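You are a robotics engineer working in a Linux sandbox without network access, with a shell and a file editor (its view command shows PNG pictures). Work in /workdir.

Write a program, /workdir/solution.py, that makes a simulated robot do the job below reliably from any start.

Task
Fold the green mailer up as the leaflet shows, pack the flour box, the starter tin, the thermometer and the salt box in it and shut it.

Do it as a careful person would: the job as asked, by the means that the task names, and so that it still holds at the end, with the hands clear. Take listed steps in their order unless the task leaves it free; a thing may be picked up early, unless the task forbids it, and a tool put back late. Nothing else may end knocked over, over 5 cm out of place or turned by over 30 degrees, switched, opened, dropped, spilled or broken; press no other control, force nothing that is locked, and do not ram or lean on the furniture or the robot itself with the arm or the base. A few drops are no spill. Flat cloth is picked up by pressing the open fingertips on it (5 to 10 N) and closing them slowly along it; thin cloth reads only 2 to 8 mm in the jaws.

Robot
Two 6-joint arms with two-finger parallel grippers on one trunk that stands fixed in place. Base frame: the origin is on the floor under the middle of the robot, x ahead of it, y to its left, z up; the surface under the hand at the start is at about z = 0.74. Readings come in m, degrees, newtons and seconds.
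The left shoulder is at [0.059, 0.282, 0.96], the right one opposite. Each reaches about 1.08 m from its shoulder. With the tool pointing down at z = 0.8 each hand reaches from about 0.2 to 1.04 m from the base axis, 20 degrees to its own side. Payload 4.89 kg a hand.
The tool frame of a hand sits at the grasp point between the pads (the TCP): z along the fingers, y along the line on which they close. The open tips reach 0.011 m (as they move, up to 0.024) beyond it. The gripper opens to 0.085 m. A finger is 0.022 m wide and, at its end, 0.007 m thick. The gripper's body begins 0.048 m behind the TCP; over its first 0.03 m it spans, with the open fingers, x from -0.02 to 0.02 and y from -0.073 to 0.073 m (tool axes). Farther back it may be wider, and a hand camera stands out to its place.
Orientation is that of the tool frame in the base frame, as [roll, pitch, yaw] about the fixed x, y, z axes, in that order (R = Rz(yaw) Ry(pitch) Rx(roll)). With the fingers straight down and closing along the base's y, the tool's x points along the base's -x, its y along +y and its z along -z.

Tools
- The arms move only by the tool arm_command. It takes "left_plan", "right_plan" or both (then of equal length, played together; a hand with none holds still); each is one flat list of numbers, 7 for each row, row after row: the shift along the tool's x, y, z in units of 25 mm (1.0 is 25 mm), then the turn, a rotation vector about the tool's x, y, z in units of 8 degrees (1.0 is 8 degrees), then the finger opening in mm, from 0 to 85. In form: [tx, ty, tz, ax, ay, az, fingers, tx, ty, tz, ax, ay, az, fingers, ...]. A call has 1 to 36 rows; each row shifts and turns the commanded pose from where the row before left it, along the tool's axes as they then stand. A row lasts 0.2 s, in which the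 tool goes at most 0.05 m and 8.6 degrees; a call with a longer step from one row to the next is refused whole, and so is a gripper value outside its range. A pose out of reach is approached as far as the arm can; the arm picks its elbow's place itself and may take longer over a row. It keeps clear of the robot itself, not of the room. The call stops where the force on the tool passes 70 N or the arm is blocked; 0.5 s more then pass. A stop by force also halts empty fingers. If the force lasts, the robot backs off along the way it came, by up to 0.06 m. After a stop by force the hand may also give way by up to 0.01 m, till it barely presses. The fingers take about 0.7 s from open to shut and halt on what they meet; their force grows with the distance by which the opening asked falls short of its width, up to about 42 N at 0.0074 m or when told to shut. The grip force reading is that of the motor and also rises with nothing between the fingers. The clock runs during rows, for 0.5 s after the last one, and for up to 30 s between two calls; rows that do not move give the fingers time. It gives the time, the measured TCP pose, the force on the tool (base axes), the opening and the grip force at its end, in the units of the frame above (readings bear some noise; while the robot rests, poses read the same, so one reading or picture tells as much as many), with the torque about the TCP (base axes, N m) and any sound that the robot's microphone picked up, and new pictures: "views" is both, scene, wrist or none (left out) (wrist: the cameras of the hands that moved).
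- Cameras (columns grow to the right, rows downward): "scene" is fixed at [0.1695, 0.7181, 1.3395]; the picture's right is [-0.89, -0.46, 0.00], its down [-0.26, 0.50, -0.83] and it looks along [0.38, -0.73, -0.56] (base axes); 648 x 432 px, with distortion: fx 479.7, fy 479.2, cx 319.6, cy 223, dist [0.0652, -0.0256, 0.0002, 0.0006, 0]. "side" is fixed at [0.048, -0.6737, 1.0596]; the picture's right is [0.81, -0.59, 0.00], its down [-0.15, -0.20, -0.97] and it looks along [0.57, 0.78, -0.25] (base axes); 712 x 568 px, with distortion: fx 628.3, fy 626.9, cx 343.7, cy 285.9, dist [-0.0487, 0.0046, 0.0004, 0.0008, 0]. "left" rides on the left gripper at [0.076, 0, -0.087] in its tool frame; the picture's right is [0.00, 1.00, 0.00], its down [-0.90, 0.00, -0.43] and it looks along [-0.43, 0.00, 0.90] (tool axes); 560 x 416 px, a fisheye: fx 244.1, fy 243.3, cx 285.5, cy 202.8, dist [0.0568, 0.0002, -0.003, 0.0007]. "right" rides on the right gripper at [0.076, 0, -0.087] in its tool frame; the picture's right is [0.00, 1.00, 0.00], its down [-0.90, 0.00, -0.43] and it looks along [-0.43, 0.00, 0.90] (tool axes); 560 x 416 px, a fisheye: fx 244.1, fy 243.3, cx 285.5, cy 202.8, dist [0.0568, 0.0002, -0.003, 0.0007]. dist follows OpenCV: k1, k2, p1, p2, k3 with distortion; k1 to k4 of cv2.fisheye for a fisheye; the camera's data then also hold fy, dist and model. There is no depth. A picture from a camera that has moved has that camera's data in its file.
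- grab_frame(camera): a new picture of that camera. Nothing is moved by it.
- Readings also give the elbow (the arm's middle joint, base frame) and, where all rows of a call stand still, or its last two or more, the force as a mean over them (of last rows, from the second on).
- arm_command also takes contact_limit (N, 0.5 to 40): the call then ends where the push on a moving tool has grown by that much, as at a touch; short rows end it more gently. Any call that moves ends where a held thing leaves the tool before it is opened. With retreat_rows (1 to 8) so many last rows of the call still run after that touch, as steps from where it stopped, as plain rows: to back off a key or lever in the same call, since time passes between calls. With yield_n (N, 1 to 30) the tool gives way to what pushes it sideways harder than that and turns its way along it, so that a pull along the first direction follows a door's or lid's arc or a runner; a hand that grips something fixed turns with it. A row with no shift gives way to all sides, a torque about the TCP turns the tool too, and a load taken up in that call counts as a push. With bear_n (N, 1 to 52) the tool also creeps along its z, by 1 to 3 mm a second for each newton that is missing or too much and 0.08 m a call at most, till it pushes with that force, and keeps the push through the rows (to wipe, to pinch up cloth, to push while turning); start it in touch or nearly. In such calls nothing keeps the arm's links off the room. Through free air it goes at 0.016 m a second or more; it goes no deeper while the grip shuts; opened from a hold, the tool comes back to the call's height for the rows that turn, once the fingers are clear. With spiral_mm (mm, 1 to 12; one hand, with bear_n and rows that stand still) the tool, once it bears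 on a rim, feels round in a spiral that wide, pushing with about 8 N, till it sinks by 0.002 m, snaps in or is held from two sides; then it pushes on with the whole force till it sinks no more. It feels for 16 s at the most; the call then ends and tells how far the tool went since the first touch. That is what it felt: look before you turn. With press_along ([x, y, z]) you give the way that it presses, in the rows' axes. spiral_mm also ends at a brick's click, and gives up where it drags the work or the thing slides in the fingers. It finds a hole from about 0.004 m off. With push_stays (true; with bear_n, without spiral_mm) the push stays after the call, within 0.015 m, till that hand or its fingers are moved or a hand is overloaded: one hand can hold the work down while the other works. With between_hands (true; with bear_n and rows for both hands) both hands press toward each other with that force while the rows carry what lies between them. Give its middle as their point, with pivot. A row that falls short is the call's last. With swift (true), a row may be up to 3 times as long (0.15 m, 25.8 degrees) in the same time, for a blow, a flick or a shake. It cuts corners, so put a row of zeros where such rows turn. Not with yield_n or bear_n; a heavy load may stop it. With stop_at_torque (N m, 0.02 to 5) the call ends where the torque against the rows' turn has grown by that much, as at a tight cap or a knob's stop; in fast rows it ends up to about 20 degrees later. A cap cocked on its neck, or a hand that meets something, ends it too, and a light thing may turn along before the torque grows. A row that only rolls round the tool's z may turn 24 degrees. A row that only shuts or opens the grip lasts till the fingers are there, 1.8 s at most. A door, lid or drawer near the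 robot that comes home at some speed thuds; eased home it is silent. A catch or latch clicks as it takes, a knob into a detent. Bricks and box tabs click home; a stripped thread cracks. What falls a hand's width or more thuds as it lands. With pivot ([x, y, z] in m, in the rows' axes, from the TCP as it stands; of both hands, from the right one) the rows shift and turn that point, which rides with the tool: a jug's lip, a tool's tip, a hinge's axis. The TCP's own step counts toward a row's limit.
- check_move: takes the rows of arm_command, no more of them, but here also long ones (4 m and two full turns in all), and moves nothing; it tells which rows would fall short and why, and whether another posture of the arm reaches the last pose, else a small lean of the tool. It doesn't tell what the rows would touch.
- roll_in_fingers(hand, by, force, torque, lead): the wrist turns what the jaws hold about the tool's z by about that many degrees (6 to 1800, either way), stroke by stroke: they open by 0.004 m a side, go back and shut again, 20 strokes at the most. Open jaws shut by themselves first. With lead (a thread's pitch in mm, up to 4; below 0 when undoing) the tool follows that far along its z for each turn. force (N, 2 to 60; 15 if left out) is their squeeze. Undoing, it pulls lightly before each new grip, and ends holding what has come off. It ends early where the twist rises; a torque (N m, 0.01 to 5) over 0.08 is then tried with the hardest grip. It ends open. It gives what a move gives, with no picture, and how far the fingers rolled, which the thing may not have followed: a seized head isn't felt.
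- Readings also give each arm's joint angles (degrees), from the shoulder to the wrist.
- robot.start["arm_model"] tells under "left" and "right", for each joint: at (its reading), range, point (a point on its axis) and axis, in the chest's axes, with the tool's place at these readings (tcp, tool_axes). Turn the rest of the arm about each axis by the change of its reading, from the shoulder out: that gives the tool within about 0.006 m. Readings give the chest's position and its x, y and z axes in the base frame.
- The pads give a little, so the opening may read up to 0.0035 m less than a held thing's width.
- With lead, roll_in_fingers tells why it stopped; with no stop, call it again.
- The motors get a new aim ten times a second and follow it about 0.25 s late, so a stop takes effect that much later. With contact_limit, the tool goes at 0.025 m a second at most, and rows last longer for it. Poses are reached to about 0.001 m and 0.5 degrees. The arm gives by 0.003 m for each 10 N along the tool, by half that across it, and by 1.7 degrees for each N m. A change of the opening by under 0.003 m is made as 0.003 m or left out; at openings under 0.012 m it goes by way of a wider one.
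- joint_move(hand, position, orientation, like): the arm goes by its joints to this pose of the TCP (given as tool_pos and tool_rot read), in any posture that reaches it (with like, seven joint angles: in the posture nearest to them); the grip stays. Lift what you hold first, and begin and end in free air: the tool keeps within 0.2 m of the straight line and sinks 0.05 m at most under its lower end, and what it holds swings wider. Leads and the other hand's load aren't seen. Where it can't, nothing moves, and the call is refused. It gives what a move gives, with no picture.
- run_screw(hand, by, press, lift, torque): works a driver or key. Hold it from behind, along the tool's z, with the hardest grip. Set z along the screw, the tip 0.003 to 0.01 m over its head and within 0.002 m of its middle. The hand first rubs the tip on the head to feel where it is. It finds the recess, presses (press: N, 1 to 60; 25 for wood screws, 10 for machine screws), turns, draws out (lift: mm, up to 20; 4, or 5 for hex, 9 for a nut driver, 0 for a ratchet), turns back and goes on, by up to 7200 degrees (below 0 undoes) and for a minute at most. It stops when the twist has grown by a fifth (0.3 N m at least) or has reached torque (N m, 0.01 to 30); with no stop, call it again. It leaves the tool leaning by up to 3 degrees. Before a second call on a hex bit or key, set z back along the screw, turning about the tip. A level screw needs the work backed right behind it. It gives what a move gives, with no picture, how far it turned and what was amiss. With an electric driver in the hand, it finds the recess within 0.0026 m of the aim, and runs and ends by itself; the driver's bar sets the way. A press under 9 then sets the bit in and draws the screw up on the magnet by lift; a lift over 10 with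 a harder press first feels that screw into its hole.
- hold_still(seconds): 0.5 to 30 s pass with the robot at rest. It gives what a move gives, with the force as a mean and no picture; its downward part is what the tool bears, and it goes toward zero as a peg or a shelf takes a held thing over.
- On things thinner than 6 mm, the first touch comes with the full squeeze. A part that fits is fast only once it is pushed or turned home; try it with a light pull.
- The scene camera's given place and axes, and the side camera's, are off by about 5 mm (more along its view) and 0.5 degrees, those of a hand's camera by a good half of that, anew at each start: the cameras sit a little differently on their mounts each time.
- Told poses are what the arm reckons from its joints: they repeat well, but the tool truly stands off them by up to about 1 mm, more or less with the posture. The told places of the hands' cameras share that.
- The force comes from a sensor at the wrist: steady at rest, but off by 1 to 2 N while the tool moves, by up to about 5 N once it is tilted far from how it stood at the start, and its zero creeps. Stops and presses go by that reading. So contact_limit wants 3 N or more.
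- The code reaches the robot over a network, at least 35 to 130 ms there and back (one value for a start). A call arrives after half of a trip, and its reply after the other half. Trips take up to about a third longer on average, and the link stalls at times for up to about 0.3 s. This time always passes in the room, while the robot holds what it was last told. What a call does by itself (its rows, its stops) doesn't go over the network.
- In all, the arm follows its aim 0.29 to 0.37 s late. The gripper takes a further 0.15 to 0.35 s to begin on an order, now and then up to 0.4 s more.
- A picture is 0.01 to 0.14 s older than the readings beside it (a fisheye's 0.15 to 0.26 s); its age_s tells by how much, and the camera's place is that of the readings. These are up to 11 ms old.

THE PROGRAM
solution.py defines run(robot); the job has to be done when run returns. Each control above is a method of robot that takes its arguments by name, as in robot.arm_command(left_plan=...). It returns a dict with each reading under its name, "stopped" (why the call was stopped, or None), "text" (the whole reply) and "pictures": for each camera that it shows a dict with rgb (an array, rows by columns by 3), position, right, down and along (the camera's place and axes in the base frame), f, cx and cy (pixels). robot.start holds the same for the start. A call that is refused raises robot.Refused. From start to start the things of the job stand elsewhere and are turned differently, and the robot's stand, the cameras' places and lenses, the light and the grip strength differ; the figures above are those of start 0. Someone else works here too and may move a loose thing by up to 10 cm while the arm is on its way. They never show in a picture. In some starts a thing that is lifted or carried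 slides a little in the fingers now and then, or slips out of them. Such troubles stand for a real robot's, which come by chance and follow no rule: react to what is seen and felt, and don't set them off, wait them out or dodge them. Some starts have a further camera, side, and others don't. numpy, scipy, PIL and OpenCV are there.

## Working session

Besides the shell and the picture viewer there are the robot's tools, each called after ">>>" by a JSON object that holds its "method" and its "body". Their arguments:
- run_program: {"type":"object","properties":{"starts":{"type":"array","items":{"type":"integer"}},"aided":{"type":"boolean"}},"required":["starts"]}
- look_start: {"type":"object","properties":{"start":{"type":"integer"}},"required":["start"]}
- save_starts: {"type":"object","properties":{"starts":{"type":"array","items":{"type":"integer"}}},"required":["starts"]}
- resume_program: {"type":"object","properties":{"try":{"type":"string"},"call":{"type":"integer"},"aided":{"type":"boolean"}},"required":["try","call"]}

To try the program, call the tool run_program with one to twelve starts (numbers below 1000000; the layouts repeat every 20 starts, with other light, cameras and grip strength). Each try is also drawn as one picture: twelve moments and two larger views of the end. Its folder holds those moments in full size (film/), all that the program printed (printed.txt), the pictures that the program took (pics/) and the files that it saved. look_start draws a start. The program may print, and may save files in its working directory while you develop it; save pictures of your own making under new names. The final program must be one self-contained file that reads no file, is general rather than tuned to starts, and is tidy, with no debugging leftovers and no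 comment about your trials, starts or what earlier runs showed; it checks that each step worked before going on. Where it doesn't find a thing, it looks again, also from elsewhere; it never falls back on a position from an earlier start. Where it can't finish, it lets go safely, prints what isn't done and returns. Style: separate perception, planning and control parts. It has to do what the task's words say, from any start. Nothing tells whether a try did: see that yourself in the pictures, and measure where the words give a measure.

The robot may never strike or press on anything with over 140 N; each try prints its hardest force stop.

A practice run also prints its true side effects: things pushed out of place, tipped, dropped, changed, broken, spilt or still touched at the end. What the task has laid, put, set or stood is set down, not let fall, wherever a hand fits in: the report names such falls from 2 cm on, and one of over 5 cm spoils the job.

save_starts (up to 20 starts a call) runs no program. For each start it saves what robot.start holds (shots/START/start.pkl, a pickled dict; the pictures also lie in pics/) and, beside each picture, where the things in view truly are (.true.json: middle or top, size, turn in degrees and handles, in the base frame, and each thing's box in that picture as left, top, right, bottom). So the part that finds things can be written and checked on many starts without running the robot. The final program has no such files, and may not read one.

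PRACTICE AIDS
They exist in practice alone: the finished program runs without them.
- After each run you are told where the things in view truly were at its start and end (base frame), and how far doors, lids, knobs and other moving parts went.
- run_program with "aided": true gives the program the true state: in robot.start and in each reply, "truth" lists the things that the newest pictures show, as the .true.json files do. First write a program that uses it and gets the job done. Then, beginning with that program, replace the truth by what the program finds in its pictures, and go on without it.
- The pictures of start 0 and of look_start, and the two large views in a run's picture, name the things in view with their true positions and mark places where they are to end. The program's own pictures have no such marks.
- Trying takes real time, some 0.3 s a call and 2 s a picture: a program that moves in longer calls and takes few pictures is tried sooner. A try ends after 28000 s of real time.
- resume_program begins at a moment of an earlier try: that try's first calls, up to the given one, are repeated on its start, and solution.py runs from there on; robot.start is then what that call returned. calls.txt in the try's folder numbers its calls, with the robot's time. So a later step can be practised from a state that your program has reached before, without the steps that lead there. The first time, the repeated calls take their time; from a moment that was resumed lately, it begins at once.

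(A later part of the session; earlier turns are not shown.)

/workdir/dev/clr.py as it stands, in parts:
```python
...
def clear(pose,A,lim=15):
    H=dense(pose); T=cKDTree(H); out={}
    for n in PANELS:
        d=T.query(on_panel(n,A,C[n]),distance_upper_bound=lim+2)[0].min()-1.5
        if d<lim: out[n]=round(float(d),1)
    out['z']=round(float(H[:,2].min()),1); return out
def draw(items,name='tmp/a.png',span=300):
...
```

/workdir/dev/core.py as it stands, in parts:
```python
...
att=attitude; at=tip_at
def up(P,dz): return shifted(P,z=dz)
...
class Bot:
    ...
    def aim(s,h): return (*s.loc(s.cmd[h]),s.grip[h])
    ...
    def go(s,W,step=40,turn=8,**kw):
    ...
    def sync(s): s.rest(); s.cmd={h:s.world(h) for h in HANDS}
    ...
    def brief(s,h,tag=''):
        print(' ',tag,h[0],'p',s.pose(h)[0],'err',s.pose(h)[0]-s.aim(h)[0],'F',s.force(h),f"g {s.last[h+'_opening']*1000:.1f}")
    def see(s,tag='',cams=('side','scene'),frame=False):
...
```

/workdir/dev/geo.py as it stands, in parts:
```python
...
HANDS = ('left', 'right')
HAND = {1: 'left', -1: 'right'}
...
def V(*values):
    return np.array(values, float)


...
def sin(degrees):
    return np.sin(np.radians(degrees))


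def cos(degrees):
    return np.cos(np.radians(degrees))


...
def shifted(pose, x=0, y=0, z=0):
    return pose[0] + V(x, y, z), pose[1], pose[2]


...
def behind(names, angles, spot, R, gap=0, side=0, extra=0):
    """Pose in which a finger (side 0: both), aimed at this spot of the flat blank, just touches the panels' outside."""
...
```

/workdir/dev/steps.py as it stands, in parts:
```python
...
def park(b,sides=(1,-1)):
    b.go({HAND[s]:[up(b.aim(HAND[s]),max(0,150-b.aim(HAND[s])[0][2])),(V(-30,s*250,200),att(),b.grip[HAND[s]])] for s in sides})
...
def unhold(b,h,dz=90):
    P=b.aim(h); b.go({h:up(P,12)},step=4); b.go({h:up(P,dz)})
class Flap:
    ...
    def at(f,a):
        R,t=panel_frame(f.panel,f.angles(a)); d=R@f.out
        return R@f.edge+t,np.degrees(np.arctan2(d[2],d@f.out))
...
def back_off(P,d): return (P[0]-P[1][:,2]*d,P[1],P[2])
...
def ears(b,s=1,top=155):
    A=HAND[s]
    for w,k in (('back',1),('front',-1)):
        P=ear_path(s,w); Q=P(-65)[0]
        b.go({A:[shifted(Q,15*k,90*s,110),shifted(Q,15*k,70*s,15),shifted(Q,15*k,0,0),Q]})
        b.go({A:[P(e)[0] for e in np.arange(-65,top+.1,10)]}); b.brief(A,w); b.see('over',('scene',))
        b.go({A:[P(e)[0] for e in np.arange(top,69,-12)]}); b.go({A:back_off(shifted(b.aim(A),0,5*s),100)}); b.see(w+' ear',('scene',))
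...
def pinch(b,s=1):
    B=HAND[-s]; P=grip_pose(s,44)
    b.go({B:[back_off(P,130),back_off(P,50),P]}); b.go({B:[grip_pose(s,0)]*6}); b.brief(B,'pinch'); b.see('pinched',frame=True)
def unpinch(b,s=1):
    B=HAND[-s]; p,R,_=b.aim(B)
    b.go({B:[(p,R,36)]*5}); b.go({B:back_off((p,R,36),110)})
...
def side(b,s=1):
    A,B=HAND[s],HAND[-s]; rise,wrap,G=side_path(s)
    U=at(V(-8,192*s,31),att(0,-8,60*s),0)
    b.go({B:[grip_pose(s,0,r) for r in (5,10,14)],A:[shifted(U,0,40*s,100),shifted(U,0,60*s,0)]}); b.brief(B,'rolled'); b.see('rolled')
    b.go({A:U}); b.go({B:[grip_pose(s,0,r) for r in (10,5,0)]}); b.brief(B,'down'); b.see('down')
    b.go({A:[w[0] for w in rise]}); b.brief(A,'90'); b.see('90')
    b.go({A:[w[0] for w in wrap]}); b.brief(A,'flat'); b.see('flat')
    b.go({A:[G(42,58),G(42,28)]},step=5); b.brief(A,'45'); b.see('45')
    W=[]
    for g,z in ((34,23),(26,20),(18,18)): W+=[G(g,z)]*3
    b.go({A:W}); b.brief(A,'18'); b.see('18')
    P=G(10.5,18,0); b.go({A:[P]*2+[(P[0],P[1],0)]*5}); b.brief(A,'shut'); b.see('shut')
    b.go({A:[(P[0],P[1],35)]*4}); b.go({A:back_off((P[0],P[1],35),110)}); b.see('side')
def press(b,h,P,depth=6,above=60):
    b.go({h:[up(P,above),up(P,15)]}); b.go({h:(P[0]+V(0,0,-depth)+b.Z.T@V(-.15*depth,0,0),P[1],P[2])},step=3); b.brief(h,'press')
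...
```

>>> {"method": "resume_program", "body": {"try": "029_start8", "call": 157, "aided": true}}

```text
start 8: the program ran to its end; ended at 242 s after 38 calls; force stops 0; side effects: starter kit front is still touched; picture: runs/030_start8/film.png
truly, at the start (base frame, m): green mailer middle [0.596, 0.07, 0.741], turned -94.0 degrees; flour box middle [0.644, 0.379, 0.748], turned 33.0 degrees; green mailer inside top [0.6, 0.069, 0.743], turned -94.0 degrees; starter tin middle [0.761, 0.351, 0.749], turned -107.0 degrees; thermometer middle [0.61, -0.239, 0.748], turned -54.0 degrees; salt box middle [0.779, -0.243, 0.748], turned -149.0 degrees; green mailer left inner wall middle [0.609, 0.256, 0.741], turned to 0.0 degrees (shut 90.0, open 0.0); post cap middle [0.517, 0.504, 0.746], turned -90.0 degrees; warmer lid middle [0.787, 0.53, 0.755], turned -90.0 degrees; green mailer left wall top middle [0.607, 0.224, 0.741], turned to 0.0 degrees (shut 90.0, open 0.0); top frame middle [0.642, 0.585, 0.744], turned -90.0 degrees; post cap middle [0.517, 0.556, 0.746], turned -90.0 degrees; green mailer left outer wall middle [0.605, 0.192, 0.741], turned to -0.0 degrees (shut 90.0, open 0.0); green mailer right inner wall middle [0.583, -0.116, 0.741], turned to 0.0 degrees (shut 90.0, open 0.0); green mailer left back ear middle [0.685, 0.177, 0.741], turned to 0.0 degrees (shut 90.0, open 0.0); green mailer right wall top middle [0.585, -0.085, 0.741], turned to 0.0 degrees (shut 90.0, open 0.0)
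truly, at the end (base frame, m): green mailer middle [0.601, 0.065, 0.742], turned -98.0 degrees; flour box middle [0.644, 0.379, 0.748], turned 33.0 degrees; green mailer inside top [0.605, 0.064, 0.744], turned -98.0 degrees; starter tin middle [0.761, 0.351, 0.749], turned -107.0 degrees; thermometer middle [0.61, -0.239, 0.748], turned -54.0 degrees; salt box middle [0.779, -0.243, 0.748], turned -149.0 degrees; green mailer front wall middle [0.548, 0.072, 0.771], turned to 90.0 degrees (shut 90.0, open 0.0); green mailer right front ear middle [0.517, -0.032, 0.769], turned to -42.4 degrees (shut 90.0, open 0.0); green mailer left lid wing middle [0.665, 0.159, 0.854], turned to 1.1 degrees (shut 90.0, open 0.0); green mailer tuck flap middle [0.648, 0.057, 0.93], turned to 1.1 degrees (shut 90.0, open 0.0); green mailer left wall top middle [0.614, 0.154, 0.801], turned to 93.1 degrees (shut 90.0, open 0.0); green mailer right outer wall middle [0.584, -0.056, 0.742], turned to 0.7 degrees (shut 90.0, open 0.0); green mailer lid middle [0.651, 0.057, 0.853], turned to 1.2 degrees (shut 90.0, open 0.0); green mailer back wall middle [0.654, 0.057, 0.772], turned to 91.1 degrees (shut 90.0, open 0.0); green mailer right wall top middle [0.58, -0.088, 0.742], turned to 1.0 degrees (shut 90.0, open 0.0); green mailer right lid wing middle [0.637, -0.045, 0.852], turned to -0.0 degrees (shut 90.0, open 0.0)
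truly, parts that move: green mailer left inner wall turns from 90 (shut) to 0 (open) degrees: 0 at the start, 0 to 110.7 on the way, 86.2 at the end; green mailer left wall top turns from 90 (shut) to 0 (open) degrees: 0 at the start, 0 to 94.5 on the way, 93.1 at the end; green mailer left outer wall turns from 90 (shut) to 0 (open) degrees: -0 at the start, -0 to 90.1 on the way, 90.1 at the end; green mailer right inner wall turns from 90 (shut) to 0 (open) degrees: 0 at the start, 0 to 0 on the way, 0 at the end; green mailer left back ear turns from 90 (shut) to 0 (open) degrees: 0 at the start, 0 to 89.6 on the way, 89.6 at the end; green mailer right wall top turns from 90 (shut) to 0 (open) degrees: 0 at the start, 0 to 1.1 on the way, 1 at the end; green mailer left front ear turns from 90 (shut) to 0 (open) degrees: 89.5 at the start, 89.5 to 89.7 on the way, 89.7 at the end; green mailer front wall turns from 90 (shut) to 0 (open) degrees: 90 at the start, 89.8 to 91 on the way, 90 at the end
0.7 11.1] F [-3.4 -0.7 25.9] g 0.0
[11] t219 : F=90 L=0.7 lfe=90 lbe=90 rfe=-42 lo=90 lt=88 li=92 | d [ 0.4 -0.2] -0.0 z 0.742 tilt 0
None
  16 l p [ 8.1 89.2 85.1] err [ 0.5 -0.8 14.6] F [-5.3 -0.6 33.8] g 0.0
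[13] t220 : F=90 L=0.7 lfe=90 lbe=90 rfe=-42 lo=90 lt=94 li=86 | d [ 0.4 -0.2] -0.0 z 0.742 tilt 0
None
[16] t221 off: F=90 L=0.7 lfe=90 lbe=90 rfe=-42 lo=90 lt=93 li=86 | d [0.1 0. ] 0.0 z 0.742 tilt 0
0028
right_gripper_force: 17.2
right_joint angles: [20.6, 35.5, 0.0, 113.1, 165.1, 62.3, -57.2]
right_elbow: [0.2879, -0.3271, 1.3059]
left joints allow a turn about the tool's z of: [180.0, -170.0]
chest position: [0.0, 0.0001, 0.9597]
chest axes: [[1.0, 0.0, 0.0], [0.0, 1.0, 0.0], [0.0, 0.0, 1.0]] ['stopped', 'text', 'time_s', 'left_tool_pos', 'left_tool_rot', 'left_contact_force', 'left_ft_torque', 'left_opening', 'left_gripper_force', 'left_joint angles', 'left_elbow', 'right_tool_pos', 'right_tool_rot', 'right_contact_force', 'right_ft_torque', 'right_opening', 'right_gripper_force', 'right_joint angles', 'right_elbow', "left joints allow a turn about the tool's z of", 'chest position', 'chest axes', 'truth', 'pictures']
  86 l p [ 80.8 112.4 111.6] err [ 0.1  0.4 -1. ] F [0.4 1.9 2.7] g 0.0
[19] t228 : F=90 B=88 L=0.7 lbe=90 rfe=-42 lo=90 lt=93 li=86 | d [0. 0.] 0.0 z 0.742 tilt 0
  92 l p [ 68.9 112.4 113.1] err [ 0.9  0.4 -1.3] F [1.6 2.3 2.5] g 0.0
[21] t229 : F=90 B=90 L=0.8 lbe=90 rfe=-42 lo=90 lt=93 li=86 | d [-0.2 -0. ] 0.2 z 0.742 tilt 0
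  98 l p [ 59.  112.9 113.9] err [ 1.2  0.9 -1. ] F [3.1 2.9 3.8] g 0.0
[23] t230 : F=91 B=91 L=5.3 lbe=90 rfe=-42 lo=90 lt=93 li=86 lw=5.8 | d [-1.1  0.5] 0.7 z 0.743 tilt 1
[26] t232 off: F=91 B=91 L=1.0 lfe=90 rfe=-42 rbe=-35 | d [-0.1  0.2] 0.1 z 0.743 tilt 1
  0 l p [ 7.9 91.  86.1] err [ 0.4  1.  -0.4] F [-0.2  2.3  2.6] g 0.0
[29] t237 : F=90 L=1.5 lfe=90 lbe=90 rfe=-42 lo=90 lt=93 li=86 | d [ 0.7 -0.7] -0.2 z 0.742 tilt 0
  4 l p [ 7.9 90.6 85.6] err [0.3 0.6 3.1] F [-1.5  2.5  9.4] g 0.0
[31] t238 : F=90 L=1.4 lfe=90 lbe=90 rfe=-42 lo=90 lt=93 li=86 | d [ 0.6 -1.3] -0.7 z 0.742 tilt 0
  8 l p [ 7.8 90.3 85.4] err [0.3 0.3 6.9] F [-1.5  2.9 18.2] g 0.0
[33] t239 : F=90 L=1.4 lfe=90 lbe=90 rfe=-42 lo=90 lt=93 li=86 | d [ 0.6 -1.3] -0.7 z 0.741 tilt 0
  12 l p [ 7.9 90.1 85.3] err [ 0.4  0.1 10.8] F [-6.   3.  27.8] g 0.0
[35] t240 : F=90 L=1.4 lfe=90 lbe=90 rfe=-42 lo=90 lt=93 li=86 | d [ 0.5 -1.1] -0.8 z 0.741 tilt 0
[38] t242 off: F=90 B=91 L=1.2 rfe=-42 lt=93 | d [0.4 0.5] -0.1 z 0.743 tilt 1
```

```bash
cd /workdir; head -14 runs/030_start8/printed.txt; grep -i -h "click\|sound\|hear" runs/0{28,29,30}*/printed.txt runs/0{28,29,30}*/calls.txt | head; python3 dev/sheet.py 030 3 420 'scene#0,6,-1:200,120,420,380' 'side#-1:100,80,600,480'
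```

```text
[2] t212 start: F=90 B=82 lfe=90 lbe=90 rfe=-42 lo=90 lt=74 li=105 | d [600.8  64.6] -8.0 z 0.742 tilt 0
  0 l p [ 7.8 90.1 87.4] err [0.3 0.1 0.9] F [-1.6  0.2  3.9] g 0.0
[5] t216 : F=90 L=0.8 lfe=90 lbe=90 rfe=-42 lo=90 lt=74 li=105 | d [0.4 0.1] 0.0 z 0.742 tilt 0
None
  4 l p [ 8.1 90.  86.8] err [ 0.5 -0.   4.3] F [-2.4  0.3 10.9] g 0.0
[7] t217 : F=90 L=0.8 lfe=90 lbe=90 rfe=-42 lo=90 lt=78 li=101 | d [ 0.4 -0.2] -0.0 z 0.742 tilt 0
None
[8] NOTE ['heard: click, click']
  8 l p [ 8.1 89.8 86.4] err [ 0.6 -0.2  7.9] F [-2.1  0.6 16.7] g 0.0
[9] t218 : F=90 L=0.7 lfe=90 lbe=90 rfe=-42 lo=90 lt=80 li=99 | d [ 0.4 -0.2] -0.0 z 0.742 tilt 0
None
  12 l p [ 8.  89.3 85.6] err [ 0.4 -0.7 11.1] F [-3.4 -0.7 25.9] g 0.0
[11] t219 : F=90 L=0.7 lfe=90 lbe=90 rfe=-42 lo=90 lt=88 li=92 | d [ 0.4 -0.2] -0.0 z 0.742 tilt 0
None
[8] NOTE ['heard: click, click']
```

View /workdir/tmp/a.png

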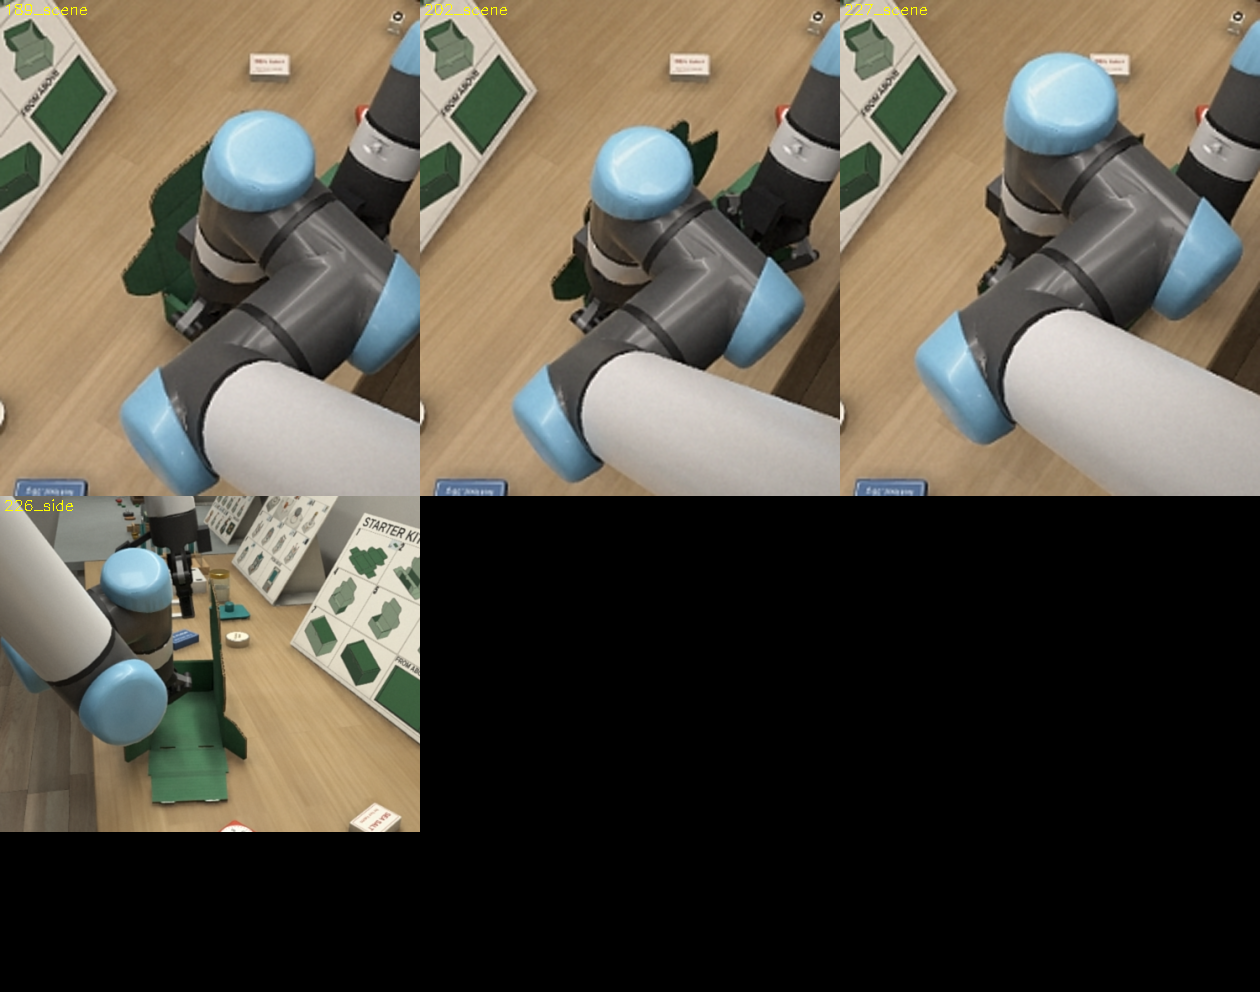

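```bash
cd /workdir
python3 - <<'E'
s=open('dev/steps.py').read()
old=s[s.index("    b.go({A:[(P[0],P[1],35)]*4}); b.go({A:back_off((P[0],P[1],35),110)}); b.see('side')"):s.index('def press(')]
new="""    P=(P[0],P[1],0); b.go({A:up(P,-8)},step=2); b.brief(A,'-8'); b.see('-8')
    b.go({A:up(P,-18)},step=2); b.brief(A,'-18'); b.see('-18')
    b.go({A:[(P[0]+V(0,0,-10),P[1],0)]+[(P[0]+V(0,0,-10),P[1],30)]*4}); b.go({A:back_off((P[0],P[1],30),60)}); b.see('hooked')
    P=at(V(0,90*s,60),att(0,-8),0,x=11)
    b.go({A:[up(P,20)]*4+[up(P,6)]}); b.go({A:up(P,-11)},step=2); b.brief(A,'top'); b.go({A:up(P,80)}); b.see('side')
"""
open('dev/steps.py','w').write(s.replace(old,new))
E
cat > dev/m.py <<'E'
def main(b):
    b.grip={'left':0,'right':0}
    b.see('start',frame=True); b.sync()
    unpinch(b,1); park(b); b.see('free',frame=True)
    pinch(b,-1); ears(b,-1); side(b,-1)
    unpinch(b,-1); park(b); b.see('end',frame=True)
E
./mk; python3 dev/fake.py 8 | tail -1
```

```text
8 t=65 []
```

>>> {"method": "resume_program", "body": {"try": "030_start8", "call": 195, "aided": true}}

```text
start 8: the program ran to its end; ended at 321 s after 66 calls; force stops 0; side effects: none; picture: runs/031_start8/film.png
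truly, at the start (base frame, m): green mailer middle [0.596, 0.07, 0.741], turned -94.0 degrees; flour box middle [0.644, 0.379, 0.748], turned 33.0 degrees; green mailer inside top [0.6, 0.069, 0.743], turned -94.0 degrees; starter tin middle [0.761, 0.351, 0.749], turned -107.0 degrees; thermometer middle [0.61, -0.239, 0.748], turned -54.0 degrees; salt box middle [0.779, -0.243, 0.748], turned -149.0 degrees; green mailer left inner wall middle [0.609, 0.256, 0.741], turned to 0.0 degrees (shut 90.0, open 0.0); post cap middle [0.517, 0.504, 0.746], turned -90.0 degrees; warmer lid middle [0.787, 0.53, 0.755], turned -90.0 degrees; green mailer left wall top middle [0.607, 0.224, 0.741], turned to 0.0 degrees (shut 90.0, open 0.0); top frame middle [0.642, 0.585, 0.744], turned -90.0 degrees; post cap middle [0.517, 0.556, 0.746], turned -90.0 degrees; green mailer left outer wall middle [0.605, 0.192, 0.741], turned to -0.0 degrees (shut 90.0, open 0.0); green mailer right inner wall middle [0.583, -0.116, 0.741], turned to 0.0 degrees (shut 90.0, open 0.0); green mailer left back ear middle [0.685, 0.177, 0.741], turned to 0.0 degrees (shut 90.0, open 0.0); green mailer right wall top middle [0.585, -0.085, 0.741], turned to 0.0 degrees (shut 90.0, open 0.0)
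truly, at the end (base frame, m): green mailer middle [0.601, 0.065, 0.741], turned -98.0 degrees; flour box middle [0.644, 0.379, 0.748], turned 33.0 degrees; green mailer inside top [0.605, 0.065, 0.743], turned -98.0 degrees; starter tin middle [0.761, 0.351, 0.749], turned -107.0 degrees; thermometer middle [0.61, -0.239, 0.748], turned -54.0 degrees; salt box middle [0.779, -0.243, 0.748], turned -149.0 degrees; green mailer left lid wing middle [0.668, 0.16, 0.853], turned to 1.0 degrees (shut 90.0, open 0.0); green mailer right lid wing middle [0.641, -0.044, 0.853], turned to -0.0 degrees (shut 90.0, open 0.0); green mailer right wall top middle [0.589, -0.024, 0.8], turned to 88.0 degrees (shut 90.0, open 0.0); green mailer left wall top middle [0.613, 0.155, 0.799], turned to 93.0 degrees (shut 90.0, open 0.0); green mailer left outer wall middle [0.613, 0.158, 0.771], turned to 89.5 degrees (shut 90.0, open 0.0); green mailer right outer wall middle [0.588, -0.027, 0.771], turned to 89.5 degrees (shut 90.0, open 0.0); green mailer right front ear middle [0.559, -0.02, 0.769], turned to 89.5 degrees (shut 90.0, open 0.0); green mailer right inner wall middle [0.589, -0.02, 0.771], turned to 91.2 degrees (shut 90.0, open 0.0); green mailer left inner wall middle [0.612, 0.151, 0.771], turned to 86.3 degrees (shut 90.0, open 0.0); green mailer left back ear middle [0.643, 0.151, 0.769], turned to 89.5 degrees (shut 90.0, open 0.0)
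truly, parts that move: green mailer left inner wall turns from 90 (shut) to 0 (open) degrees: 0 at the start, 0 to 105.3 on the way, 86.3 at the end; green mailer left wall top turns from 90 (shut) to 0 (open) degrees: 0 at the start, 0 to 94.5 on the way, 93 at the end; green mailer left outer wall turns from 90 (shut) to 0 (open) degrees: -0 at the start, -0 to 90.1 on the way, 89.5 at the end; green mailer right inner wall turns from 90 (shut) to 0 (open) degrees: 0 at the start, 0 to 108.6 on the way, 91.2 at the end; green mailer left back ear turns from 90 (shut) to 0 (open) degrees: 0 at the start, 0 to 89.6 on the way, 89.5 at the end; green mailer right wall top turns from 90 (shut) to 0 (open) degrees: 0 at the start, 0 to 98.2 on the way, 88 at the end; green mailer front wall turns from 90 (shut) to 0 (open) degrees: 89.8 at the start, 89.6 to 91 on the way, 90 at the end; green mailer right front ear turns from 90 (shut) to 0 (open) degrees: -42.4 at the start, -42.4 to 152.2 on the way, 89.5 at the end
90 B=91 lbe=90 rbe=157 lo=90 lt=93 li=86 | d [0.8 1.8] 0.7 z 0.742 tilt 0
[18] t269 back ear: F=90 B=91 L=1.1 lbe=90 lo=90 lt=93 li=86 | d [0.1 0.5] -0.3 z 0.742 tilt 0
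  front r p [-27.8 -79.5  49.7] err [-0.3 -0.1  0.6] F [ 0.7 -2.8  1.9] g 0.0
[21] t277 over: F=90 lbe=90 rfe=152 rbe=81 lo=90 lt=93 li=86 | d [0.2 0.9] -0.2 z 0.741 tilt 0
[24] t281 front ear: F=90 B=91 L=1.1 lbe=90 rfe=78 lo=90 lt=93 li=86 | d [0.  0.8] -0.3 z 0.741 tilt 0
  rolled l p [-53.5  62.2  64.5] err [ 0.8 -0.2  0.4] F [0.  1.2 3.1] g 2.8
[27] t283 rolled: F=90 B=91 L=1.1 lbe=90 lo=90 lt=93 li=86 | d [0.2 3.1] -0.2 z 0.764 tilt 14
  down l p [-54.   47.6  55.5] err [ 0.3 -0.2  1. ] F [0.4 1.4 3.2] g 2.8
[31] t286 down: F=90 B=91 lbe=90 rfe=79 lo=90 lt=93 li=86 ro=16 rt=8.9 ri=7.6 | d [ 0.  -0.1] -0.1 z 0.743 tilt 1
  90 r p [ -11.6 -117.4  130.3] err [-0.5 -0.5  0.8] F [ 0.4 -1.   1.3] g 41.6
[34] t290 90: F=90 lbe=90 rfe=89 lo=90 lt=93 li=86 ro=89 rt=6.3 ri=5.6 | d [0.3 0.7] -0.2 z 0.742 tilt 0
  flat r p [-11.6 -74.2  85.8] err [-0.5 -0.1  0.9] F [0.6 0.5 3.1] g 42.0
[37] t292 flat: F=90 rfe=89 rbe=89 lo=90 lt=93 li=86 ro=89 rt=79 ri=12 | d [0.5 1.1] 0.1 z 0.741 tilt 0
  45 r p [-11.5 -75.7  51.3] err [-0.4 -0.2  1. ] F [0.6 0.7 3.8] g 42.0
[40] t295 45: F=90 rfe=89 rbe=89 lo=90 lt=93 li=86 ro=88 rt=98 ri=38 | d [0.2 1. ] 0.1 z 0.741 tilt 0
  18 r p [-11.9 -84.8  44.2] err [-0.5  2.7  2. ] F [-0.4  6.9  5.3] g 22.4
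[43] t298 18: F=90 rfe=89 rbe=89 lo=90 lt=93 li=86 ro=89 rt=94 ri=67 | d [ 0.  -1.1] -0.0 z 0.741 tilt 0
  shut r p [-12.1 -89.   45.3] err [-0.6  1.3  3. ] F [0.  3.3 8.3] g 14.8
[46] t300 shut: F=90 rfe=89 rbe=89 lo=90 lt=93 li=86 ro=89 rt=73 ri=100 | d [ 0.  -1.1] -0.0 z 0.741 tilt 0
  -8 r p [-11.7 -90.1  39.2] err [-0.3  0.1  4.9] F [-1.5 -0.5 12.2] g 9.2
[49] t303 -8: F=90 lbe=90 rfe=90 rbe=90 lo=90 lt=93 li=86 ro=90 rt=72 ri=108 | d [ 0.1 -0. ] -0.0 z 0.741 tilt 0
[50] NOTE ['heard: click, click']
  -18 r p [-11.4 -90.   35. ] err [-0.   0.3 10.7] F [-1.2 -1.6 24.3] g 9.2
[52] t304 -18: F=90 lbe=90 rfe=90 rbe=90 lo=90 lt=93 li=86 ro=90 rt=81 ri=100 | d [ 0.1 -0. ] -0.0 z 0.742 tilt 0
[56] t308 hooked: F=90 rfe=90 rbe=90 lo=90 lt=93 li=86 ro=90 rt=81 ri=98 | d [-0.   0.9] -0.0 z 0.742 tilt 0
  top r p [  7.2 -88.7  85.9] err [-0.3  1.3 11.4] F [-2.  -0.8 26. ] g 0.0
[61] t314 side: F=90 B=89 L=1.0 lbe=90 lo=90 lt=93 li=86 rt=88 | d [-0.1  0.5] -0.1 z 0.742 tilt 0
[66] t320 end: lbe=90 rfe=90 lo=90 lt=93 li=86 ro=90 rt=88 ri=91 | d [0.  0.6] -0.0 z 0.741 tilt 0
```

```bash
cd /workdir
cat >> dev/steps.py <<'E'
BUILT={'front':90,'back':90,**{f'{h} {n}':90 for h in HANDS for n in ('front ear','back ear','outer','top','inner')}}
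def wing_path(s):
    n=HAND[s]+' wing'
    def P(w):
        A={**BUILT,'lid':9*cos(w)*np.clip(w/15,0,1),n:w}
        return behind(n,A,(112.5+52,s*(82.5+39)),att(0,np.interp(w,[0,100],[0,-12]),48*s),0),A
    return P
def wing(b,s=1,top=140):
    A=HAND[s]; P=wing_path(s); Q=P(-15)[0]
    b.go({A:[shifted(Q,10,90*s,70),shifted(Q,10,50*s,0),Q]})
    b.go({A:[P(w)[0] for w in np.arange(-15,top+.1,5)[1::2]]}); b.brief(A,'wing'); b.see('over')
    b.go({A:[P(w)[0] for w in np.arange(top,59,-12)]}); b.go({A:back_off(shifted(b.aim(A),0,5*s),80)}); b.see('wing')
def rim_pose(s): return at(V(-17,s*95.5,60.2),att(-90*s,0,20*s),43,x=-3.5)
def chain(x,z):
    """lid and tuck angles that put the tuck's edge at (x,z)"""
    v=V(54.3-x,z-59.7); r=np.linalg.norm(v); T=np.degrees(np.arccos((r*r-105**2-51.5**2)/(2*105*51.5)))
    return {'lid':90-np.degrees(np.arctan2(v[1],v[0])+np.arctan2(51.5*sin(T),105+51.5*cos(T))),'tuck':T}
def shut_path(s,y=15):
    W={**BUILT,'left wing':85,'right wing':85}
    k=np.sign(att(-90*s)[0,1]); fr=-k
    def face(L,T,d,lean,gap=85):
        A={**W,'lid':L,'tuck':T}; return behind('tuck',A,(217.5+d,y*s),att(-90*s,lean),gap,side=fr),A
    down=[face(L,5*np.clip(L/14,0,1),40,np.interp(L,[10,70],[5,-25])) for L in np.arange(-8,85,6)]
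    def over(rho):
        T=np.degrees(np.arccos((111.6**2-105**2-rho**2)/(2*105*rho)))
        return 90-np.degrees(np.arctan2(rho*sin(T),105+rho*cos(T))),T
    fold=[face(*over(rho),d,lean) for rho,d,lean in ((6.8,40,-27),(7.5,40,-30),(8.7,40,-33),(10.5,42,-36),(13,44,-38),(17,47,-40),(22,49,-40))]
    def edge(x,z,lean,m,gap):
        R=att(-90*s,lean); A={**W,**chain(x,z)}
        return at(V(x-1.5,y*s,z)+R[:,2]*m,R,gap,y=fr*gap/2),A
    lift=[edge(*p) for p in ((-70,42,-40,7,85),(-68,54,-36,9,85),(-66,66,-32,10,85),(-62,78,-28,11,80),(-54,79,-25,11,75),(-43,77,-25,11,70))]
    def close(gap): return at(V(-46,y*s,66),att(-90*s,-25),gap,y=fr*gap/2)
    return down,fold,lift,close
def shut(b,s=1):
    A,B=HAND[s],HAND[-s]; down,fold,lift,close=shut_path(s)
    press(b,B,rim_pose(-s),11,70)
    Q=down[0][0]
    b.go({A:[shifted(Q,0,60*s,70),shifted(Q,0,0,50),Q]})
    b.go({A:[w[0] for w in down[:8]]}); b.brief(A,'34'); b.see('34')
    b.go({A:[w[0] for w in down[8:]]}); b.brief(A,'82'); b.see('82')
    b.go({A:[w[0] for w in fold]},step=6); b.brief(A,'fold'); b.see('fold')
    b.go({A:[w[0] for w in lift[:2]]},step=6); b.brief(A,'edge'); b.see('edge')
    b.go({A:[w[0] for w in lift[2:4]]},step=6); b.brief(A,'lift'); b.see('lift')
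    b.go({A:[w[0] for w in lift[4:]]+[lift[-1][0]]*2},step=6); b.brief(A,'in'); b.see('in')
    b.go({A:[close(g) for g in (64,58,52,46,40,34,34,34)]}); b.brief(A,'closed'); b.see('closed')
    P=at(V(-38,15*s,61.2),att(-90*s,-10),34)
    b.go({A:[up(close(34),25),up(P,35)]}); b.see('free')
    b.go({A:up(P,-6)},step=4); b.brief(A,'home'); b.see('home')
    b.go({A:[up(P,5),up(P,90)]}); b.see('off')
    unhold(b,B); park(b); b.see('end')
E
cat > dev/m.py <<'E'
def main(b):
    b.grip={'left':36,'right':0}
    b.see('start',frame=True)
    for s in (-1,1):
        pinch(b,s); wing(b,s); unpinch(b,s); park(b)
    b.see('wings',frame=True)
    shut(b,1)
E
./mk; cat > tmp/t.py <<'E'
import sys; sys.path.insert(0,'dev')
from clr import *
P=wing_path(1)
for a in (-15,0,40,90,140): w,A=P(a); print(a,w[0],clear(w,A,10))
down,fold,lift,close=shut_path(1)
H=rim_pose(-1)
for w,A in down[::3]+fold[::2]+lift: print(round(A['lid']),round(A['tuck']),w[0],clear(w,A,6),{k:v for k,v in clear(H,A,6).items() if k in('lid','tuck','right wing')})
draw([((fold[-1][0],H),fold[-1][1]),((lift[-1][0],H),lift[-1][1]),((close(34),H),{**lift[-1][1],'lid':77,'tuck':99})],span=190)
E
python3 tmp/t.py | sed 's/np.float64//g;s/np.int64//g'; python3 dev/fake.py 8 | tail -1
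```

```text
-15 [ 79.7 134.  127.9] {'left wing': -0.2, 'z': 106.5}
0 [ 66.8 139.5 127.9] {'left wing': 0.0, 'z': 106.5}
40 [ 31.2 138.6 125.6] {'left wing': 0.2, 'z': 103.5}
90 [ 11.3 107.4 127.5] {'left wing': 0.0, 'z': 104.7}
140 [ 22.8  77.5 131.1] {'left wing': 0.0, 'z': 108.2}
-8 0 [133.8  15.  208.9] {'tuck': 0.0, 'z': 193.2} {}
10 4 [ 79.   15.  210.7] {'tuck': -0.2, 'z': 195.0} {'right wing': 5.4}
28 5 [ 32.1  15.  203.1] {'tuck': 0.0, 'z': 188.2} {'tuck': 3.8, 'right wing': 1.4}
46 5 [ -7.4  15.  182.6] {'tuck': 0.0, 'z': 160.3} {'right wing': 1.7}
64 5 [-37.7  15.  151.5] {'tuck': 0.1, 'z': 122.4} {'right wing': 1.1}
82 5 [-52.6  15.  109.3] {'tuck': 0.3, 'z': 78.1} {'lid': 3.2, 'right wing': 3.6}
89 14 [-54.3  15.   85.3] {'tuck': 0.1, 'z': 52.6} {'lid': 2.8, 'right wing': 4.7}
87 42 [-50.4  15.   76. ] {'tuck': 0.1, 'z': 39.5} {'lid': 2.5, 'right wing': 4.3}
84 63 [-47.3  15.   72.6] {'tuck': 0.1, 'z': 33.1} {'lid': 2.7, 'right wing': 3.9}
79 78 [-42.8  15.   74.4] {'tuck': 0.0, 'z': 33.8} {'lid': 4.0, 'right wing': 3.1}
74 79 [-41.8  15.   72.7] {'tuck': -0.3, 'z': 32.1} {'lid': 5.1, 'right wing': 2.5}
68 83 [-36.5  15.   80.9] {'tuck': -0.1, 'z': 42.6} {'right wing': 1.7}
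62 86 [-32.2  15.   89.7] {'tuck': -0.2, 'z': 53.8} {'right wing': 0.9}
55 89 [-29.3  15.   98.9] {'tuck': -0.2, 'z': 65.0} {'right wing': 0.1}
52 98 [-23.2  15.   98.6] {'front': 5.5, 'tuck': -0.1, 'z': 66.1} {'right wing': 1.7}
51 111 [-15.2  15.   96.9] {'tuck': -0.1, 'z': 64.1} {'right wing': 2.0}
8 t=74 []
```

View /workdir/tmp/a.png

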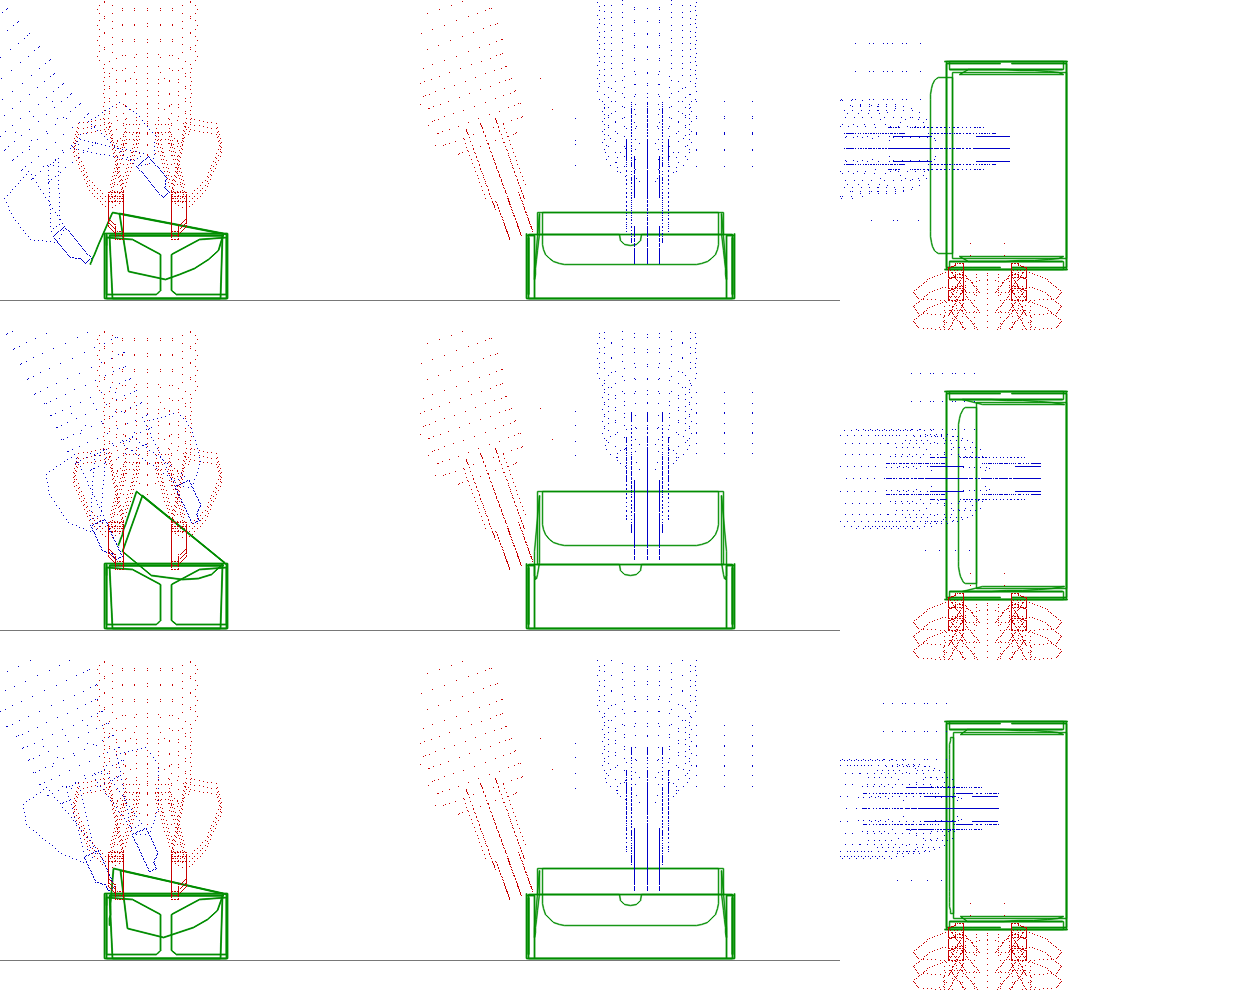

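>>> {"method": "resume_program", "body": {"try": "031_start8", "call": 261, "aided": true}}

```text
start 8: the program ran to its end; ended at 412 s after 74 calls; force stops 0; side effects: starter kit lid is still touched; starter kit flap is still touched; picture: runs/032_start8/film.png
truly, at the start (base frame, m): green mailer middle [0.596, 0.07, 0.741], turned -94.0 degrees; flour box middle [0.644, 0.379, 0.748], turned 33.0 degrees; green mailer inside top [0.6, 0.069, 0.743], turned -94.0 degrees; starter tin middle [0.761, 0.351, 0.749], turned -107.0 degrees; thermometer middle [0.61, -0.239, 0.748], turned -54.0 degrees; salt box middle [0.779, -0.243, 0.748], turned -149.0 degrees; green mailer left inner wall middle [0.609, 0.256, 0.741], turned to 0.0 degrees (shut 90.0, open 0.0); post cap middle [0.517, 0.504, 0.746], turned -90.0 degrees; warmer lid middle [0.787, 0.53, 0.755], turned -90.0 degrees; green mailer left wall top middle [0.607, 0.224, 0.741], turned to 0.0 degrees (shut 90.0, open 0.0); top frame middle [0.642, 0.585, 0.744], turned -90.0 degrees; post cap middle [0.517, 0.556, 0.746], turned -90.0 degrees; green mailer left outer wall middle [0.605, 0.192, 0.741], turned to -0.0 degrees (shut 90.0, open 0.0); green mailer right inner wall middle [0.583, -0.116, 0.741], turned to 0.0 degrees (shut 90.0, open 0.0); green mailer left back ear middle [0.685, 0.177, 0.741], turned to 0.0 degrees (shut 90.0, open 0.0); green mailer right wall top middle [0.585, -0.085, 0.741], turned to 0.0 degrees (shut 90.0, open 0.0)
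truly, at the end (base frame, m): green mailer middle [0.6, 0.274, 0.83], turned -8.0 degrees; flour box middle [0.644, 0.379, 0.748], turned 33.0 degrees; green mailer inside top [0.601, 0.278, 0.831], turned -8.0 degrees; starter tin middle [0.761, 0.351, 0.749], turned -107.0 degrees; thermometer middle [0.61, -0.239, 0.748], turned -54.0 degrees; salt box middle [0.779, -0.243, 0.748], turned -149.0 degrees; green mailer lid middle [0.609, 0.333, 0.931], turned to 10.7 degrees (shut 90.0, open 0.0); green mailer tuck flap middle [0.605, 0.308, 0.972], turned to 113.8 degrees (shut 90.0, open 0.0); green mailer back wall middle [0.608, 0.331, 0.851], turned to 90.6 degrees (shut 90.0, open 0.0); green mailer left lid wing middle [0.513, 0.328, 0.932], turned to 56.5 degrees (shut 90.0, open 0.0); green mailer right lid wing middle [0.698, 0.302, 0.931], turned to 59.7 degrees (shut 90.0, open 0.0); green mailer left wall top middle [0.512, 0.295, 0.887], turned to 94.9 degrees (shut 90.0, open 0.0); green mailer right wall top middle [0.691, 0.271, 0.886], turned to 94.9 degrees (shut 90.0, open 0.0); green mailer front wall middle [0.594, 0.226, 0.866], turned to 90.3 degrees (shut 90.0, open 0.0); green mailer left inner wall middle [0.515, 0.29, 0.859], turned to 85.3 degrees (shut 90.0, open 0.0); green mailer right inner wall middle [0.687, 0.267, 0.858], turned to 85.2 degrees (shut 90.0, open 0.0)
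truly, parts that move: green mailer left inner wall turns from 90 (shut) to 0 (open) degrees: 0 at the start, 0 to 86.4 on the way, 85.3 at the end; green mailer left wall top turns from 90 (shut) to 0 (open) degrees: 0 at the start, 0 to 94.9 on the way, 94.9 at the end; green mailer left outer wall turns from 90 (shut) to 0 (open) degrees: -0 at the start, -0 to 89.5 on the way, 89.5 at the end; green mailer right inner wall turns from 90 (shut) to 0 (open) degrees: 0 at the start, 0 to 108.6 on the way, 85.2 at the end; green mailer left back ear turns from 90 (shut) to 0 (open) degrees: 0 at the start, 0 to 89.5 on the way, 89.5 at the end; green mailer right wall top turns from 90 (shut) to 0 (open) degrees: 0 at the start, 0 to 98.2 on the way, 94.9 at the end; green mailer front wall turns from 90 (shut) to 0 (open) degrees: 90 at the start, 89.6 to 90.3 on the way, 90.3 at the end; green mailer right front ear turns from 90 (shut) to 0 (open) degrees: -42.4 at the start, -42.4 to 152.2 on the way, 89.5 at the end
hed: F=90 B=90 L=-0.5 rfe=90 rbe=90 li=86 ro=90 rt=88 ri=91 rw=70 | d [-1.7 -0.9] -0.1 z 0.742 tilt 0
  wing l p [ 22.8  77.7 131.8] err [0.  0.1 0.7] F [-0.9  4.3  2.1] g 0.0
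[25] t359 over: F=90 L=-1.3 rfe=90 rbe=90 lt=93 li=86 ro=90 rt=88 ri=91 lw=138 | d [ 0.8 -1.3] -0.9 z 0.742 tilt 0
[29] t362 wing: F=90 B=90 L=-0.8 rfe=90 rbe=90 ro=90 rt=88 ri=91 lw=71 rw=69 | d [-0.5 -0.1] -0.1 z 0.742 tilt 0
[34] t369 wings: rfe=90 rbe=90 lo=90 lt=93 li=86 ro=90 rt=88 ri=91 lw=71 rw=63 | d [ 0.2 -1.9] 0.5 z 0.741 tilt 0
  press r p [ -18.3 -106.8   76.7] err [ 0.3 -0.2  7.7] F [-1.8 -1.6 19.3] g 44.8
[38] left-the-tool at row 8
  34 l p [ 19.1  15.6 197. ] err [ 0.9  0.6 -0.6] F [ 2.4 -0.5  2.5] g 86.0
[41] t383 34: F=90 L=25 T=12 rfe=90 rbe=90 ro=90 rt=95 ri=86 lw=68 rw=68 | d [-7.  10.5] 7.4 z 0.742 tilt 1
  82 l p [-48.9  15.1 122.2] err [ 3.7  0.1 12.9] F [ 2.8  1.2 26.4] g 85.6
[44] t386 82: F=90 L=27 T=49 rfe=90 rbe=90 ro=90 rt=96 ri=85 lw=64 rw=64 | d [-22.5  19. ] 12.2 z 0.741 tilt 0
  fold l p [-40.3  15.7  96.2] err [ 2.5  0.7 21.8] F [ 0.8  4.8 52.4] g 86.8
[47] t389 fold: F=90 B=91 L=28 T=94 rfe=90 rbe=90 ro=89 rt=96 ri=84 rw=62 | d [-36.1  15.8] 9.4 z 0.741 tilt 0
  edge l p [-38.9  15.7  97.7] err [-2.4  0.7 16.8] F [-15.7   7.5  38.4] g 86.8
[50] t391 edge: F=90 B=91 L=27 T=92 rfe=90 rbe=90 ro=90 rt=95 ri=85 rw=61 | d [-36.   15.6] 9.3 z 0.742 tilt 1
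  lift l p [-29.5  15.2 102. ] err [-0.2  0.2  3.1] F [-3.7  0.2  9.6] g 82.8
[53] t393 lift: F=90 L=27 T=82 rfe=90 rbe=90 ro=90 rt=95 ri=85 lw=61 rw=61 | d [-19.6  14.3] 7.4 z 0.742 tilt 0
  in l p [-15.1  15.3 103.6] err [0.1 0.3 6.7] F [-5.7  0.7 15.9] g 74.0
[56] t396 in: F=90 B=91 L=27 T=82 rfe=90 rbe=90 ro=90 rt=95 ri=85 rw=60 | d [-12.7  14.8] 6.3 z 0.742 tilt 0
  closed l p [-36.   14.8 104. ] err [ 4.5 -0.2  9.6] F [ 7.6  1.8 23.3] g 71.6
[59] t399 closed: F=90 B=91 L=27 T=80 rfe=90 rbe=90 ro=90 rt=96 ri=85 rw=56 | d [-31.4  14.6] 4.5 z 0.742 tilt 0
[60] left-the-tool at row 3
[63] t402 free: B=91 L=16 T=64 rfe=90 rbe=90 ro=90 rt=95 ri=85 lw=57 rw=56 | d [-43.5  12.1] 0.5 z 0.741 tilt 0
  home l p [-40.7  14.4 102.3] err [ 1.4 -0.6 24. ] F [-11.    5.6  57.9] g 72.0
[66] t404 home: F=90 B=91 L=27 T=90 rfe=90 rbe=90 ro=90 rt=95 ri=85 rw=56 | d [-42.8  12. ] 0.7 z 0.744 tilt 3
[69] t406 off: B=91 L=11 T=113 rfe=90 rbe=90 ro=90 rt=95 ri=85 lw=56 rw=56 | d [-62.1  13. ] -0.5 z 0.798 tilt 1
[74] t412 end: F=90 B=91 L=11 T=114 lbe=90 lt=95 li=85 rt=95 lw=56 rw=60 | d [-25.9 209.7] 89.6 z 0.83 tilt 9
```

```bash
cd /workdir; grep -v "^  pinch" runs/032_start8/printed.txt | sed 's/ \(lbe\|lfe\|rfe\|rbe\|lo\|ro\|lt\|rt\|li\|ri\)=[-0-9.]*//g' | head -24
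```

```text
[2] t321 start: | d [600.7  65.3] -7.8 z 0.741 tilt 0
[6] t327 pinched: F=90 B=89 L=1.0 | d [-0.1 -0.1] -0.1 z 0.742 tilt 0
  wing r p [ 22.9 -78.2 129.9] err [ 0.1 -0.7 -1.2] F [ 0.1 -5.1  3.3] g 0.0
[10] t334 over: F=90 L=-1.5 rw=136 | d [1.2 1. ] 0.9 z 0.742 tilt 0
[14] t338 wing: F=90 B=90 L=-0.7 rw=70 | d [-0.   0.2] -0.0 z 0.741 tilt 0
[21] t351 pinched: F=90 B=90 L=-0.5 rw=70 | d [-1.7 -0.9] -0.1 z 0.742 tilt 0
  wing l p [ 22.8  77.7 131.8] err [0.  0.1 0.7] F [-0.9  4.3  2.1] g 0.0
[25] t359 over: F=90 L=-1.3 lw=138 | d [ 0.8 -1.3] -0.9 z 0.742 tilt 0
[29] t362 wing: F=90 B=90 L=-0.8 lw=71 rw=69 | d [-0.5 -0.1] -0.1 z 0.742 tilt 0
[34] t369 wings: lw=71 rw=63 | d [ 0.2 -1.9] 0.5 z 0.741 tilt 0
  press r p [ -18.3 -106.8   76.7] err [ 0.3 -0.2  7.7] F [-1.8 -1.6 19.3] g 44.8
[38] left-the-tool at row 8
  34 l p [ 19.1  15.6 197. ] err [ 0.9  0.6 -0.6] F [ 2.4 -0.5  2.5] g 86.0
[41] t383 34: F=90 L=25 T=12 lw=68 rw=68 | d [-7.  10.5] 7.4 z 0.742 tilt 1
  82 l p [-48.9  15.1 122.2] err [ 3.7  0.1 12.9] F [ 2.8  1.2 26.4] g 85.6
[44] t386 82: F=90 L=27 T=49 lw=64 rw=64 | d [-22.5  19. ] 12.2 z 0.741 tilt 0
  fold l p [-40.3  15.7  96.2] err [ 2.5  0.7 21.8] F [ 0.8  4.8 52.4] g 86.8
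[47] t389 fold: F=90 B=91 L=28 T=94 rw=62 | d [-36.1  15.8] 9.4 z 0.741 tilt 0
  edge l p [-38.9  15.7  97.7] err [-2.4  0.7 16.8] F [-15.7   7.5  38.4] g 86.8
[50] t391 edge: F=90 B=91 L=27 T=92 rw=61 | d [-36.   15.6] 9.3 z 0.742 tilt 1
  lift l p [-29.5  15.2 102. ] err [-0.2  0.2  3.1] F [-3.7  0.2  9.6] g 82.8
[53] t393 lift: F=90 L=27 T=82 lw=61 rw=61 | d [-19.6  14.3] 7.4 z 0.742 tilt 0
  in l p [-15.1  15.3 103.6] err [0.1 0.3 6.7] F [-5.7  0.7 15.9] g 74.0
[56] t396 in: F=90 B=91 L=27 T=82 rw=60 | d [-12.7  14.8] 6.3 z 0.742 tilt 0
```

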